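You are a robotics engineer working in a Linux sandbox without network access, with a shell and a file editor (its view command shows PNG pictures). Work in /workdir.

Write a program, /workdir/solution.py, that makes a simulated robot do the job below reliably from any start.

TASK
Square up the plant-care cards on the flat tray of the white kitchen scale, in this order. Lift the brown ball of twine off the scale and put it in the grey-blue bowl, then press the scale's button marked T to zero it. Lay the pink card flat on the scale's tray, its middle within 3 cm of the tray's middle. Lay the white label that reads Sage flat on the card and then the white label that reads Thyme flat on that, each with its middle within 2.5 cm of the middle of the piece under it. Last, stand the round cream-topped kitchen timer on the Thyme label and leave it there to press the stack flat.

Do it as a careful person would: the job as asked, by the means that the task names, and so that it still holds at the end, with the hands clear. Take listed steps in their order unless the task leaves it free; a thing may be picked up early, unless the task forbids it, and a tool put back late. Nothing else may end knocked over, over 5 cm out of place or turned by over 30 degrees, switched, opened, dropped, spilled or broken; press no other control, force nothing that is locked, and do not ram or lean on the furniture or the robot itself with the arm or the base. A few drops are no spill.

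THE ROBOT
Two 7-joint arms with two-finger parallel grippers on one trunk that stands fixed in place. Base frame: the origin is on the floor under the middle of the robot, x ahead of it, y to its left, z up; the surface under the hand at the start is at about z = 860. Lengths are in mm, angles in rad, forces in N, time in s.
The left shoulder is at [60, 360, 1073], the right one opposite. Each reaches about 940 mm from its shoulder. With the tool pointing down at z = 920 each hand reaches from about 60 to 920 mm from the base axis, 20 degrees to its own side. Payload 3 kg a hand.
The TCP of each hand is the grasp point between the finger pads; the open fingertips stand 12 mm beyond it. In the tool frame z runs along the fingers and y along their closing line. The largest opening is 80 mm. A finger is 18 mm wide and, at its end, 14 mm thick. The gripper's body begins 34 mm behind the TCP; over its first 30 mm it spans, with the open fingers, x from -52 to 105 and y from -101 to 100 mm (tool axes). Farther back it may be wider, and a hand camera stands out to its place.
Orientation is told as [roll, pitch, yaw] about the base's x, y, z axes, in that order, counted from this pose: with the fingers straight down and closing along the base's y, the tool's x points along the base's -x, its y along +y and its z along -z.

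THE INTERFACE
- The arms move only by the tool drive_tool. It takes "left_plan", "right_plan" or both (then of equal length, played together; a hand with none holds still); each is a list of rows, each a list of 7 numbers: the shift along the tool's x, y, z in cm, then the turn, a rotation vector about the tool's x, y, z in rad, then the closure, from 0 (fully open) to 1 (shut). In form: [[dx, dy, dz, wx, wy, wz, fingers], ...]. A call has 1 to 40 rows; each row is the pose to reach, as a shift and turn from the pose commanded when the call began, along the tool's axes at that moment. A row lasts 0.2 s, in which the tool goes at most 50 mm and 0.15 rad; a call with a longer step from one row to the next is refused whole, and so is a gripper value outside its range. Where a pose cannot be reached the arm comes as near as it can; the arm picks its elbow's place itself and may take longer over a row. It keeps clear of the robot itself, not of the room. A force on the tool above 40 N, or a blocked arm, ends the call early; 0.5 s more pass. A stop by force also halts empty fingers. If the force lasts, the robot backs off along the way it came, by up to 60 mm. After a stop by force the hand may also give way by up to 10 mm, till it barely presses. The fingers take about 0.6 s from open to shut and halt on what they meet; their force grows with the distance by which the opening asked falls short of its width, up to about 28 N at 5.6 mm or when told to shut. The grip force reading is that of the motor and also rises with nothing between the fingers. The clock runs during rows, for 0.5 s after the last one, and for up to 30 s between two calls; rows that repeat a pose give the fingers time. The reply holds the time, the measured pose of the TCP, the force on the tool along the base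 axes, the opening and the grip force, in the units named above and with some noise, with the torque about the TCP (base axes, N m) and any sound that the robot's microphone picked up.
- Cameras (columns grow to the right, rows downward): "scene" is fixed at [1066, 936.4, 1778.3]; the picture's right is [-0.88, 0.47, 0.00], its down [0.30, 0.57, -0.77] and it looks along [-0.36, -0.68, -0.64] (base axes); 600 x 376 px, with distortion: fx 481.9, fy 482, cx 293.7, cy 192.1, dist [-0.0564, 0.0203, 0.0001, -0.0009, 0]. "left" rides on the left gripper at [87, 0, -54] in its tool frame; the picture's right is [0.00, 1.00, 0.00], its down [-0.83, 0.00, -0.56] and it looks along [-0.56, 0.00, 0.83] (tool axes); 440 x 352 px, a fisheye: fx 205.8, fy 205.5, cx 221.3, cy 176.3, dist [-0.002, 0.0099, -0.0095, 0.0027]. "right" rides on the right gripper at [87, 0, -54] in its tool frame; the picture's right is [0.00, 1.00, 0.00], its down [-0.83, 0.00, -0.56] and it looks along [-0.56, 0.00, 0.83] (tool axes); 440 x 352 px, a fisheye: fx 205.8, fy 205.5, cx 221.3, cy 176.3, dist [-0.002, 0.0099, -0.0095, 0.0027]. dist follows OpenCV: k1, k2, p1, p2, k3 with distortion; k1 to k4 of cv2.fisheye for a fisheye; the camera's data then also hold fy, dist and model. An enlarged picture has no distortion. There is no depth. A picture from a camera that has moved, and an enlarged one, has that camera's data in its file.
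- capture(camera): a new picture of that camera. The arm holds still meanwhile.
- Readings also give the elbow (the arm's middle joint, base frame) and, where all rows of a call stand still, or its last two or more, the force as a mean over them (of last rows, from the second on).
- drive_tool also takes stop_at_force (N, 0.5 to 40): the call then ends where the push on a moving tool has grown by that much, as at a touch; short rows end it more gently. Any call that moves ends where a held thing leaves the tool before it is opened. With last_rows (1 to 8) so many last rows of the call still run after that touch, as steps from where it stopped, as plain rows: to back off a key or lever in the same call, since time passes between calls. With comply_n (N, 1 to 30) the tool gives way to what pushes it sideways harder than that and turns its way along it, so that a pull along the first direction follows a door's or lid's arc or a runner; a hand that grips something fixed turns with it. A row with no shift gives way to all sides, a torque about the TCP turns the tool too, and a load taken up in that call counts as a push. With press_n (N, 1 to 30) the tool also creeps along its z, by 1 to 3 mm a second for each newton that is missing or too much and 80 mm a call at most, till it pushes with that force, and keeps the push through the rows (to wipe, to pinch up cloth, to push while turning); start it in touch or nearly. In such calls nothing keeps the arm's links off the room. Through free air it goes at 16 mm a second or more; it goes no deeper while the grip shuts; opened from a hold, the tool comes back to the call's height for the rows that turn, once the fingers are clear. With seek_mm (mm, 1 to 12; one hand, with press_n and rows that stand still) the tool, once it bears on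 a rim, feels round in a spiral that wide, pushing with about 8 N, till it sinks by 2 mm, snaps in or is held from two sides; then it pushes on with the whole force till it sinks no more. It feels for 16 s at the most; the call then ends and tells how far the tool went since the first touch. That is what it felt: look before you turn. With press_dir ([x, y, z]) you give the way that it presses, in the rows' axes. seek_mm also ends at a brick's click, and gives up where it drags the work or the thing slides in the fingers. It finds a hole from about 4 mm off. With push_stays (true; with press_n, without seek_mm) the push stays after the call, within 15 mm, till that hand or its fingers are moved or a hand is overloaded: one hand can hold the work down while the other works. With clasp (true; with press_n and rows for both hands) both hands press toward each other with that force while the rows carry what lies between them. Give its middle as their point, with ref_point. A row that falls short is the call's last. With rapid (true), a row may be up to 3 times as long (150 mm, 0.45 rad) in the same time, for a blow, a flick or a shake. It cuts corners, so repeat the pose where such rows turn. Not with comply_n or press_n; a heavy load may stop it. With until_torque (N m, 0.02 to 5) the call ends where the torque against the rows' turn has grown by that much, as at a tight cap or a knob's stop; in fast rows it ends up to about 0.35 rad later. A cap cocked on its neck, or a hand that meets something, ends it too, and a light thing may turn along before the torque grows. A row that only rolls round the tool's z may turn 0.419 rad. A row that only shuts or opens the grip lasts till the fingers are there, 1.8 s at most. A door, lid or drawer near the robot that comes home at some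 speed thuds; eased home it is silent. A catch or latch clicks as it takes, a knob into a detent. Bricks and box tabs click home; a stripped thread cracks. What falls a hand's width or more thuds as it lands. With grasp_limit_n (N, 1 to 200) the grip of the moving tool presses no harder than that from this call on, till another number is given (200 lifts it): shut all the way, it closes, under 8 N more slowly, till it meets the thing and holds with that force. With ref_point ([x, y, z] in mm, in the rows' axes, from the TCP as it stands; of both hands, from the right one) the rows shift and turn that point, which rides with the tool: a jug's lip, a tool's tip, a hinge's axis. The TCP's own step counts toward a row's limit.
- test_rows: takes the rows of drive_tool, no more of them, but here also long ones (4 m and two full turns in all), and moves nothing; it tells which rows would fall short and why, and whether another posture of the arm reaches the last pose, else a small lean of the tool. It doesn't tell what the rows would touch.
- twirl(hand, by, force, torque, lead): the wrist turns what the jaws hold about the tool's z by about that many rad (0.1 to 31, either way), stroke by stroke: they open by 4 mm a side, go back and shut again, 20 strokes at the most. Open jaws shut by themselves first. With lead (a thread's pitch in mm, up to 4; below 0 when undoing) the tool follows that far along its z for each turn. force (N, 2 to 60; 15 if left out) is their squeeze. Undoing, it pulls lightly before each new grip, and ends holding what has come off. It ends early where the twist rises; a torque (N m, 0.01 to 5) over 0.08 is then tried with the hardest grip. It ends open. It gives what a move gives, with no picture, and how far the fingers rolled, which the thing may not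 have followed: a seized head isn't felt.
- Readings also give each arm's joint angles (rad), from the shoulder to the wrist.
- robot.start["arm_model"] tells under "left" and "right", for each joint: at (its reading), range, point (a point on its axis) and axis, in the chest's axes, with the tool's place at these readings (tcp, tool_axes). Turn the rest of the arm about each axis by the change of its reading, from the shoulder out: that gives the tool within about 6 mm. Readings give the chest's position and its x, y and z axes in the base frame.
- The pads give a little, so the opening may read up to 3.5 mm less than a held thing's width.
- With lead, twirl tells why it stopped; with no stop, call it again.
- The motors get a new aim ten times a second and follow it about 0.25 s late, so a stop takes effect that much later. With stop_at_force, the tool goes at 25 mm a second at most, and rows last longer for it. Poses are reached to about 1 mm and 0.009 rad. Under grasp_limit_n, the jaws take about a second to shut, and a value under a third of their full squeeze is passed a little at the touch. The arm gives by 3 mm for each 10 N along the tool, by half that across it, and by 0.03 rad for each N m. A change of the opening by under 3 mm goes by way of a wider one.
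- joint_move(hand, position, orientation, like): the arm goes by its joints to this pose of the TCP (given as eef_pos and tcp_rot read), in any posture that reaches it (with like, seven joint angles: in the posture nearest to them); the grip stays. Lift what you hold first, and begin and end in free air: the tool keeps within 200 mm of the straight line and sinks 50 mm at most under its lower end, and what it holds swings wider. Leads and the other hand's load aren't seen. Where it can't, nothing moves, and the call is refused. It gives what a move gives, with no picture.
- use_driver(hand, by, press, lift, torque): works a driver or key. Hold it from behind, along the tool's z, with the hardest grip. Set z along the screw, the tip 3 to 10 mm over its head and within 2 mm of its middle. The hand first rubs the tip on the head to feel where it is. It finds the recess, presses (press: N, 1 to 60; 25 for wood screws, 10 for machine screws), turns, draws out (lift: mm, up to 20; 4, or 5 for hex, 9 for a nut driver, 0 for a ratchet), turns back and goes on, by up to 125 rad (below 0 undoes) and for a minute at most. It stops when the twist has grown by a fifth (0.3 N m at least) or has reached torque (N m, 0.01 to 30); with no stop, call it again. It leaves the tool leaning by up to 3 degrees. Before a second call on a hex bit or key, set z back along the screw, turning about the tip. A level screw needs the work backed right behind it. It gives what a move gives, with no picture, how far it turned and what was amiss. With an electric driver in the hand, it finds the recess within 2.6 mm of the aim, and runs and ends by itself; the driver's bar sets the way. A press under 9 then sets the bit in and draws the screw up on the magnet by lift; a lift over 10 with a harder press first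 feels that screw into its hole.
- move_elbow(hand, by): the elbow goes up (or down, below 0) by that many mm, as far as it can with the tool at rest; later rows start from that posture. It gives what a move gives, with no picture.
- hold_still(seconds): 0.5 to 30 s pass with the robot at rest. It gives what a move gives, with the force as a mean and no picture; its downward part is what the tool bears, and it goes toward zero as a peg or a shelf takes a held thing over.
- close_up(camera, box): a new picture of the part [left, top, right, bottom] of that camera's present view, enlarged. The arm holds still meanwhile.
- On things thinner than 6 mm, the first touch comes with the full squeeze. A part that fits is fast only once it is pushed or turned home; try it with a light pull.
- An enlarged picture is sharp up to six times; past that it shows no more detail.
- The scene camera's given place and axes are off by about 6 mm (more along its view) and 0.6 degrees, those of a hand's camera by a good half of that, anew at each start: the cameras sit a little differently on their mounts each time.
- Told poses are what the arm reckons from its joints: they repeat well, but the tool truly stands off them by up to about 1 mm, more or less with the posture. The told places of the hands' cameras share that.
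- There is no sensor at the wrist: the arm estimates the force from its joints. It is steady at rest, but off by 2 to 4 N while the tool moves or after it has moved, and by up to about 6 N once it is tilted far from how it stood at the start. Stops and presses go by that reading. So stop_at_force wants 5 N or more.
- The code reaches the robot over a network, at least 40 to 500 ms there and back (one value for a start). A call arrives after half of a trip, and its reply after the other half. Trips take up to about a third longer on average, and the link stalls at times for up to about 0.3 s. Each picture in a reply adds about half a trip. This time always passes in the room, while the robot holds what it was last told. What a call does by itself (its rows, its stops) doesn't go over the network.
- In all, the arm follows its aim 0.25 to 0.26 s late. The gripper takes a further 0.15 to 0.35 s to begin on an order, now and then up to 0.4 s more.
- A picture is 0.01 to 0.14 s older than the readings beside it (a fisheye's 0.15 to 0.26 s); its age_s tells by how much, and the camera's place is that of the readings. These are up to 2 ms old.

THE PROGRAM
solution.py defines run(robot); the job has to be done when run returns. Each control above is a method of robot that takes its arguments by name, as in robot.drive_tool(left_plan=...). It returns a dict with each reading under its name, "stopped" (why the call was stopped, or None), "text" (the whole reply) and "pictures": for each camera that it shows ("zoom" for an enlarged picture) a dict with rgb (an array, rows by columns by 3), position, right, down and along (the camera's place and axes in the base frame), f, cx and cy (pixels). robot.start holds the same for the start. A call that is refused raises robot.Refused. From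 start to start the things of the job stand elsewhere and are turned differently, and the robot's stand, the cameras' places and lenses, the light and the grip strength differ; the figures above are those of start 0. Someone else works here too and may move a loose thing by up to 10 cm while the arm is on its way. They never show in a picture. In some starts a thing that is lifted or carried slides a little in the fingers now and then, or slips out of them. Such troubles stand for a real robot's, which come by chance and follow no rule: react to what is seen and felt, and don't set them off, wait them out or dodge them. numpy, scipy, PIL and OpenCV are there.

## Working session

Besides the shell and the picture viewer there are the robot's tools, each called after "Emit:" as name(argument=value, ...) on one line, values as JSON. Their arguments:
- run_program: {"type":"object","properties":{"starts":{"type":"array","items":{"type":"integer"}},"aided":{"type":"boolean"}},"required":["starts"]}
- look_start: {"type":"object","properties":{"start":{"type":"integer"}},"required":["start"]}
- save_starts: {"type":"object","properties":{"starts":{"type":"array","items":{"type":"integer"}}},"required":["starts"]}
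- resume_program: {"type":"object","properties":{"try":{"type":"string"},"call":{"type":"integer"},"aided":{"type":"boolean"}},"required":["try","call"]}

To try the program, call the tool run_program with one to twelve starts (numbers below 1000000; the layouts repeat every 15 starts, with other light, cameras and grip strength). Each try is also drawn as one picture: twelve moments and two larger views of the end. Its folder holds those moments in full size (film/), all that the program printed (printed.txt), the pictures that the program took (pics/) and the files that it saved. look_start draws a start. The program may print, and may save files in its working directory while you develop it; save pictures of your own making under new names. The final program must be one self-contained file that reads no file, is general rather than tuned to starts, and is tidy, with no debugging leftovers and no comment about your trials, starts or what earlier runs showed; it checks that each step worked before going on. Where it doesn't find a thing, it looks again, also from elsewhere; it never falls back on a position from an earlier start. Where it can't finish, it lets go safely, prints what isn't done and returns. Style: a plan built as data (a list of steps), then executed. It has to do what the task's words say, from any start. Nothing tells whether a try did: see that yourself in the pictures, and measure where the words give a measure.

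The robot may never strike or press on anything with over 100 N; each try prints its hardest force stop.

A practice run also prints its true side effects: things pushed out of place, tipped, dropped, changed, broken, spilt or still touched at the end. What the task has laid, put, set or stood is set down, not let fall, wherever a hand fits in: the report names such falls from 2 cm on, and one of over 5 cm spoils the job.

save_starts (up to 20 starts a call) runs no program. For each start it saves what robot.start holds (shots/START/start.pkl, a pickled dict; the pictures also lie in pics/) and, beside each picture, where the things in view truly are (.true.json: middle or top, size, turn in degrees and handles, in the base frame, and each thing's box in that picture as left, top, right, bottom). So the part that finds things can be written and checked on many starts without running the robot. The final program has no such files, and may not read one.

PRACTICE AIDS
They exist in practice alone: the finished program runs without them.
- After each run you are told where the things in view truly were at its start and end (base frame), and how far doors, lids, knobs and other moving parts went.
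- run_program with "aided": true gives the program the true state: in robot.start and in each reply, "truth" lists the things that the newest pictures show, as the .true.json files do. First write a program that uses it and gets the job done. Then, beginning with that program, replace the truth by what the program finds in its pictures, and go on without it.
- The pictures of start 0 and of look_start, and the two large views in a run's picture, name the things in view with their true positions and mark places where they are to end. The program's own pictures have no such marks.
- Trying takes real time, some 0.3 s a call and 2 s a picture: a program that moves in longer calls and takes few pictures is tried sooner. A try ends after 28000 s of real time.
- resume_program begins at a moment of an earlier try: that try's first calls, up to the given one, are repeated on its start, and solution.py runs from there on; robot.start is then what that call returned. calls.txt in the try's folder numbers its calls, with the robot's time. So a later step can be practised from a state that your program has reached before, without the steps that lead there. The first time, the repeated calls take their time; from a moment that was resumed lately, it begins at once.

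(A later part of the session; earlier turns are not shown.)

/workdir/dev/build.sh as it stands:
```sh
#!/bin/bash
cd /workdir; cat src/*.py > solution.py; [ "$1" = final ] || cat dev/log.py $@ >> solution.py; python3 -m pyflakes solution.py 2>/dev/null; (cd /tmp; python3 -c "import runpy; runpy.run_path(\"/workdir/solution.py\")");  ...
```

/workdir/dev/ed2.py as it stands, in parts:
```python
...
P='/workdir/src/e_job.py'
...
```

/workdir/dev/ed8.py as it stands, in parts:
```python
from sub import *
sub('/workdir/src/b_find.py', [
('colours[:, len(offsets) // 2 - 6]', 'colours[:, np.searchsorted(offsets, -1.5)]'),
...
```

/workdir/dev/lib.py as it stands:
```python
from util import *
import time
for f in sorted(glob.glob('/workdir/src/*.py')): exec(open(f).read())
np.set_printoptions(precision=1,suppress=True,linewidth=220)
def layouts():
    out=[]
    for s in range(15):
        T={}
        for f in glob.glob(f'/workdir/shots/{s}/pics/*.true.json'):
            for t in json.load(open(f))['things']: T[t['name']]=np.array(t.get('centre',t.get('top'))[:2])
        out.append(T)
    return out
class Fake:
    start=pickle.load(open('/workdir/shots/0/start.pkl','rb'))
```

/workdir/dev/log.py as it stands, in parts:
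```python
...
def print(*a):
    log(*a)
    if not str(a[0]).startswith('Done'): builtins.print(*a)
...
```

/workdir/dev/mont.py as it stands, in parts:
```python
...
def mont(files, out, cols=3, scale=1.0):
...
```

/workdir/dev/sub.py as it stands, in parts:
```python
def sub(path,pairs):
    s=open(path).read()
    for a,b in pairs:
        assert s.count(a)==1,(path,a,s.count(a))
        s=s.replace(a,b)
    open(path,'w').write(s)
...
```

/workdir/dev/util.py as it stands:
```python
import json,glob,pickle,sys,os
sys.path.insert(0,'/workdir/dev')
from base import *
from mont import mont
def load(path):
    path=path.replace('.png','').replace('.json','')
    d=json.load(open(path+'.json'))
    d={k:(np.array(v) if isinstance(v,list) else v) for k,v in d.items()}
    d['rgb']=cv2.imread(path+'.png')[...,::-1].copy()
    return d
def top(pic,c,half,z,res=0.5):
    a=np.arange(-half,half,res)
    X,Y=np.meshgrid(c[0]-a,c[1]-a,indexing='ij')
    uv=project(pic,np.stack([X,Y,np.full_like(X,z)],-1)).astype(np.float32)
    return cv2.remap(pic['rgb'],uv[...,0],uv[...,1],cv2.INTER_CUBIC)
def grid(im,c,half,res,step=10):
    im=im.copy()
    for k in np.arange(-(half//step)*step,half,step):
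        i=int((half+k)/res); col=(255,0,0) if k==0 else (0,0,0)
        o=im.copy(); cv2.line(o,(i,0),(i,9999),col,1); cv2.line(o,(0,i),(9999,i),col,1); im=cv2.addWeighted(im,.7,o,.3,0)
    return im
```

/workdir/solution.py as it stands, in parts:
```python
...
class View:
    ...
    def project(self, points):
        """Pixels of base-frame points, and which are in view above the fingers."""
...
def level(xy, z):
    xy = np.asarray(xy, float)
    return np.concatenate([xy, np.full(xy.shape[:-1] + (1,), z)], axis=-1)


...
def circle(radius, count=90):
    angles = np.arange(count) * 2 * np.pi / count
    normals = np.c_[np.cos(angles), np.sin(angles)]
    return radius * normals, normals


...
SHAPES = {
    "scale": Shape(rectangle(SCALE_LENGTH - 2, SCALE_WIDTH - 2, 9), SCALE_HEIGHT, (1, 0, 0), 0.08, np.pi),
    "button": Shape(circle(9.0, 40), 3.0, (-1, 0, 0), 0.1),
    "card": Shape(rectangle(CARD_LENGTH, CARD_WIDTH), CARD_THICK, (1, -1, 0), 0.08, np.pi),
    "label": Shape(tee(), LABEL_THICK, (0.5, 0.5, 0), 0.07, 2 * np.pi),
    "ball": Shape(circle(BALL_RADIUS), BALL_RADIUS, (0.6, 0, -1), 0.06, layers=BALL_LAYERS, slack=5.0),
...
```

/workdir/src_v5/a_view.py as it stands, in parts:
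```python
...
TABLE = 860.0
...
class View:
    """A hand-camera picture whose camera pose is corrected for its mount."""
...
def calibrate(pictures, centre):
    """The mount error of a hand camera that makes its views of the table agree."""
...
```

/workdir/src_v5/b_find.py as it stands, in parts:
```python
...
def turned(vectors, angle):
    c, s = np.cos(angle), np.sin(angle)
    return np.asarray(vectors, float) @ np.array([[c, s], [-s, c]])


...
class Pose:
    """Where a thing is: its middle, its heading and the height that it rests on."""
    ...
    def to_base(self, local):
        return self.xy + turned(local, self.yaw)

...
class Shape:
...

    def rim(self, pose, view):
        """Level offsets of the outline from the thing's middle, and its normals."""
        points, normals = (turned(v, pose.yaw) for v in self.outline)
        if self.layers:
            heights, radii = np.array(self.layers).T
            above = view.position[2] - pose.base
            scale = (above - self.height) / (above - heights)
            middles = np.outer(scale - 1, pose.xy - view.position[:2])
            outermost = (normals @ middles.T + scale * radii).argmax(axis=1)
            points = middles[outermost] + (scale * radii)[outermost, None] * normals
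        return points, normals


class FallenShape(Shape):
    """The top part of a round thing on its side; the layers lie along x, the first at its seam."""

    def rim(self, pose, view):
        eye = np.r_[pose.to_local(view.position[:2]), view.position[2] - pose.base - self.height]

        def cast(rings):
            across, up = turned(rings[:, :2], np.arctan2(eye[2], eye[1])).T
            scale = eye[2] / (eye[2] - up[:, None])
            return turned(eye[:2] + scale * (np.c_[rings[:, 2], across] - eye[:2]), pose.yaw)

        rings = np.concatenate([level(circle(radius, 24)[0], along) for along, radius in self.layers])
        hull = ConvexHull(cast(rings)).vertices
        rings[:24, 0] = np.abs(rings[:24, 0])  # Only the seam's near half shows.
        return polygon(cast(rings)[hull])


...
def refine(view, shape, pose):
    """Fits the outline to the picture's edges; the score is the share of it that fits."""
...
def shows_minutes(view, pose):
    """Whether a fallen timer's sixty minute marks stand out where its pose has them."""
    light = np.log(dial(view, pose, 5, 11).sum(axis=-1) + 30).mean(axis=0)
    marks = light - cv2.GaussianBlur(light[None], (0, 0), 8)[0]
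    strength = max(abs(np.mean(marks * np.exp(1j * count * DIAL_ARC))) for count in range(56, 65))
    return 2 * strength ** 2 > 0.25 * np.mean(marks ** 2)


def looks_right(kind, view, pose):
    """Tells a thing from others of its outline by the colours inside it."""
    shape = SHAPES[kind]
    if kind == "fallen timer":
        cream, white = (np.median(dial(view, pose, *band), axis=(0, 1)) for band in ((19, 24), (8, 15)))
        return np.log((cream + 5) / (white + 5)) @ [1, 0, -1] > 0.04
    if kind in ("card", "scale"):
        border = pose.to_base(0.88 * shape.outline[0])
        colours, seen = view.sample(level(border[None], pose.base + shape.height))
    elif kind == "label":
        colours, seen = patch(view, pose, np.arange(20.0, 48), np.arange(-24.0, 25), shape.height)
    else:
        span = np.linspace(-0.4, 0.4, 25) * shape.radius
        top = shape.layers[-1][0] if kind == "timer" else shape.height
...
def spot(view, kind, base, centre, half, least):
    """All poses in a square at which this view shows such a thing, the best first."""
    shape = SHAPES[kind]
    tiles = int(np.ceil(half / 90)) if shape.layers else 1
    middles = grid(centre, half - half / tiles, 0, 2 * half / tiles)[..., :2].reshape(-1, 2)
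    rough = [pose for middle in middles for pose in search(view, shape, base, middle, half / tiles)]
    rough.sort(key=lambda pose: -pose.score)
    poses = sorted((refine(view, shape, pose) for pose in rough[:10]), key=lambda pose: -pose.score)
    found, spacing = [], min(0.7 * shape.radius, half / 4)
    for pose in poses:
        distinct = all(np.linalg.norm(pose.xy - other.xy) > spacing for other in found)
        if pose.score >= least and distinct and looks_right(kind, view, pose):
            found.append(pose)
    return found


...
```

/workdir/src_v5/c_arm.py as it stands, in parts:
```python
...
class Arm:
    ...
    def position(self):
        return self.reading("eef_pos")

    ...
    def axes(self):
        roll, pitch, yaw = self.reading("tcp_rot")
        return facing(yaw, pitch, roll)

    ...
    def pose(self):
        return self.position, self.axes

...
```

```bash
cd /workdir && python3 - <<'E'
import sys; sys.path.insert(0,'dev')
from sub import sub, block
sub('src/b_find.py',[
('''    def rim(self, pose, view):
        """Level offsets''','''    def guesses(self, pose):
        """The poses that a rough find may stand for."""
        return [pose]

    def rim(self, pose, view):
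        """Level offsets'''),
('''the first at its seam."""

''','''the first at its seam."""

    def guesses(self, pose):
        """Seen end-on it is nearly round, so a rough find leaves its heading open."""
        middle = [(self.layers[0][0] + self.layers[-1][0]) / 2, 0]
        return [Pose(pose.to_base(middle) - turned(middle, yaw), yaw, pose.base)
                for yaw in pose.yaw + np.arange(8) * np.pi / 4]

'''),
('''    poses = sorted((refine(view, shape, pose) for pose in rough[:10]), key=lambda pose: -pose.score)
''','''    poses = [refine(view, shape, guess) for pose in rough[:10] for guess in shape.guesses(pose)]
    poses.sort(key=lambda pose: -pose.score)
'''),
('@ [1, 0, -1] > 0.04','@ [1, 0, -1] > 0.03')])
E
cd dev; time python3 l9.py | sed 's/ white [0-9]*//' | tr '\n' ';'; cat > l11.py <<'E'
from lib import *
import os
from multiprocessing import Pool
# every right-hand close-up of the stress runs and of ordinary runs: what is accepted as a fallen timer?
def one(d):
    rights=[f for f in sorted(glob.glob(d+'/pics/*_right.png')) if not f.endswith('000_right.png')]
    m=calibrate([load(f) for f in rights[:6]],(680,-240)); out=[]; n_all=0; best=0
    for f in sorted(glob.glob(d+'/pics/*_zoom.png')):
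        n=int(os.path.basename(f)[:3])
        if not os.path.exists(f'{d}/pics/{n-1:03d}_right.png'): continue
        v=View(load(f),m); mid=(np.array(v.rgb.shape[1::-1])/2-v.centre)/v.focal; ray=v.axes@np.r_[mid,1]
        c=(v.position+ray*(TABLE+31-v.position[2])/ray[2])[:2]; n_all+=1
        ps=[p for p in spot(v,'fallen timer',TABLE,c,20,0.5) if shows_minutes(v,p)]
        if ps: out.append((f,m,(ps[0].xy,ps[0].yaw,ps[0].base,ps[0].score)))
    return d[-12:],n_all,out
if __name__=='__main__':
    ds=sorted(glob.glob('/workdir/runs/034*'))+sorted(glob.glob('/workdir/runs/028*'))
    with Pool(2) as P: R=P.map(one,ds,1)
    for d,n,o in R: print(d,n,[round(float(x[2][3]),2) for x in o])
    pickle.dump(R,open('l11.pkl','wb'))
E
time python3 l11.py
```

```text
54;  568: s0.95 band 0.11 got 0.98;  572: s0.93 band 0.11 got 0.93;  576: s0.80 band 0.04 got 0.99;  584: s0.62 band 0.09 got None;  587: s0.91 band 0.13 got 0.94;  610: s0.96 band 0.04 got 1.0;  646: s0.83 band 0.11 got 0.83;  649: s0.84 band 0.09 got 0.83;  655: s0.96 band 0.13 got 0.96;  661: s0.87 band 0.13 got 0.88;  667: s0.88 band 0.06 got 0.99;  684: s0.89 band 0.08 got 0.96;53;  220: s0.63 band 0.04 got 0.65;  222: s0.61 band 0.04 got 0.61;  225: s0.91 band 0.05 got 0.91;  228: s0.64 band 0.05 got 0.65;  232: s0.93 band 0.07 got 0.93;/034_start45 64 [0.83, 0.8, 0.82, 0.87, 0.83, 0.79, 0.75, 0.77, 0.89, 0.89, 0.89, 0.66, 0.65]
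/034_start53 54 [0.83, 0.82, 0.82, 0.73, 0.92, 0.86, 0.76, 0.86]
/034_start54 86 [1.0, 1.0, 0.99, 0.96, 0.98, 0.94, 0.99, 1.0, 1.0, 1.0, 0.97, 1.0, 1.0, 1.0, 0.99]
/034_start57 64 [0.94, 0.96, 0.97, 0.99, 0.74, 0.75, 0.91, 1.0, 1.0, 0.97, 1.0, 0.81, 0.99, 0.99, 0.92, 0.86]
/034_start58 61 [0.97, 0.94, 0.92, 1.0, 0.99, 0.93, 0.93, 0.82, 1.0, 0.99, 1.0, 0.99, 0.99, 0.93, 0.94, 0.87]
028_start112 14 []
028_start113 15 []
028_start114 13 []
028_start115 14 []
028_start116 13 []
028_start117 16 []
028_start118 18 []
028_start119 15 []
028_start120 14 []
028_start121 15 []
028_start122 15 []
028_start123 14 []
real	2m5.119s
user	2m2.901s
sys	0m0.467s

real	2m23.572s
user	4m41.255s
sys	0m1.374s
```

```bash
cd /workdir/dev; cat > l12.py <<'E'
from lib import *
R=pickle.load(open('l11.pkl','rb')); X=sorted([x for _,_,o in R for x in o],key=lambda x:x[2][3])[:12]; ims=[]; sh=SHAPES['fallen timer']
for f,m,p in X:
    v=View(load(f),m); p=Pose(*p); im=np.ascontiguousarray(v.rgb[...,::-1]).astype(np.uint8)
    px=v.project(level(p.xy+circle(55)[0],TABLE+31))[0]; lo=px.min(0); s=160/(px.max(0)-lo).max()
    im=cv2.warpAffine(im,np.array([[s,0,-s*lo[0]],[0,s,-s*lo[1]]]),(160,160))
    for q in v.project(level(p.xy+sh.rim(p,v)[0],TABLE+sh.height))[0]: cv2.circle(im,tuple(((q-lo)*s).round().astype(int)),1,(0,0,255),-1)
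    ims.append(im)
mont(ims,'m109.png',6,1)
E
python3 l12.py; cd ..; rm -rf src_v5; cp -r src src_v5; dev/build.sh final; md5sum solution.py; awk 'length>118' solution.py | wc -l; grep -n "#" solution.py | grep -v '^\S* *[.#]\{10,\}\|-----' | cut -c1-150
```

```text
1274 solution.py
1b8456b35be9e702fae82851a098545b  solution.py
0
269:        rings[:24, 0] = np.abs(rings[:24, 0])  # Only the seam's near half shows.
457:        glyphs = np.array([[c == "#" for c in row] for row in drawing.split()], np.float32)
486:# The gripper seen from above, as boxes about the TCP, with the camera toward -x.
713:# The left hand's viewpoints, as x, y, height over the table, yaw, pitch and roll;
714:# the right hand takes their mirror images.
720:# The table is free this far back from its front edge; ornaments stand beyond.
905:# Ways to hold a label: the place on it, the hand's yaw against its own, and the width there.
909:# A fallen timer is set up at this place beside the scale, by a hand that leans this far.
1143:            # It lies askew on the stack: the fingers must stay above the piece under it.
1194:        # High enough for the timer to fall clear of the fingers, should it slip.
1268:    except Exception as reason:  # Whatever went wrong, the hands must still let go.
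```

View /workdir/dev/m109.png

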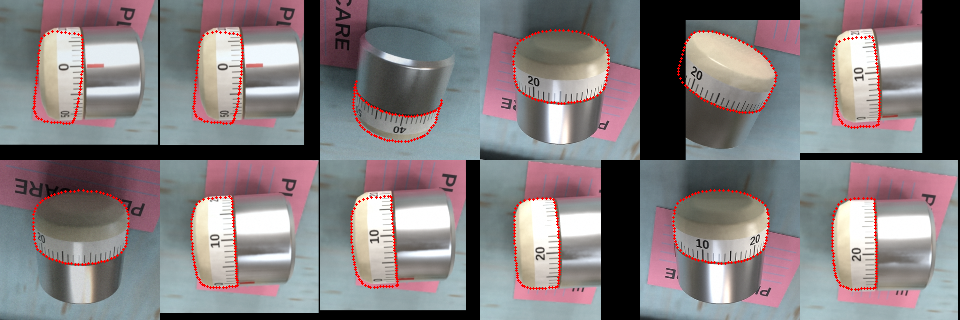

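```bash
cd /workdir && md5sum solution.py dev/final_v4.py && wc -l solution.py && python3 -m py_compile solution.py && grep -n "open(\|truth\|pickle\|imwrite\|savez" solution.py | head
```

```text
1b8456b35be9e702fae82851a098545b  solution.py
7da59d7d8ea8d0ca3db4310448f80635  dev/final_v4.py
1274 solution.py
```

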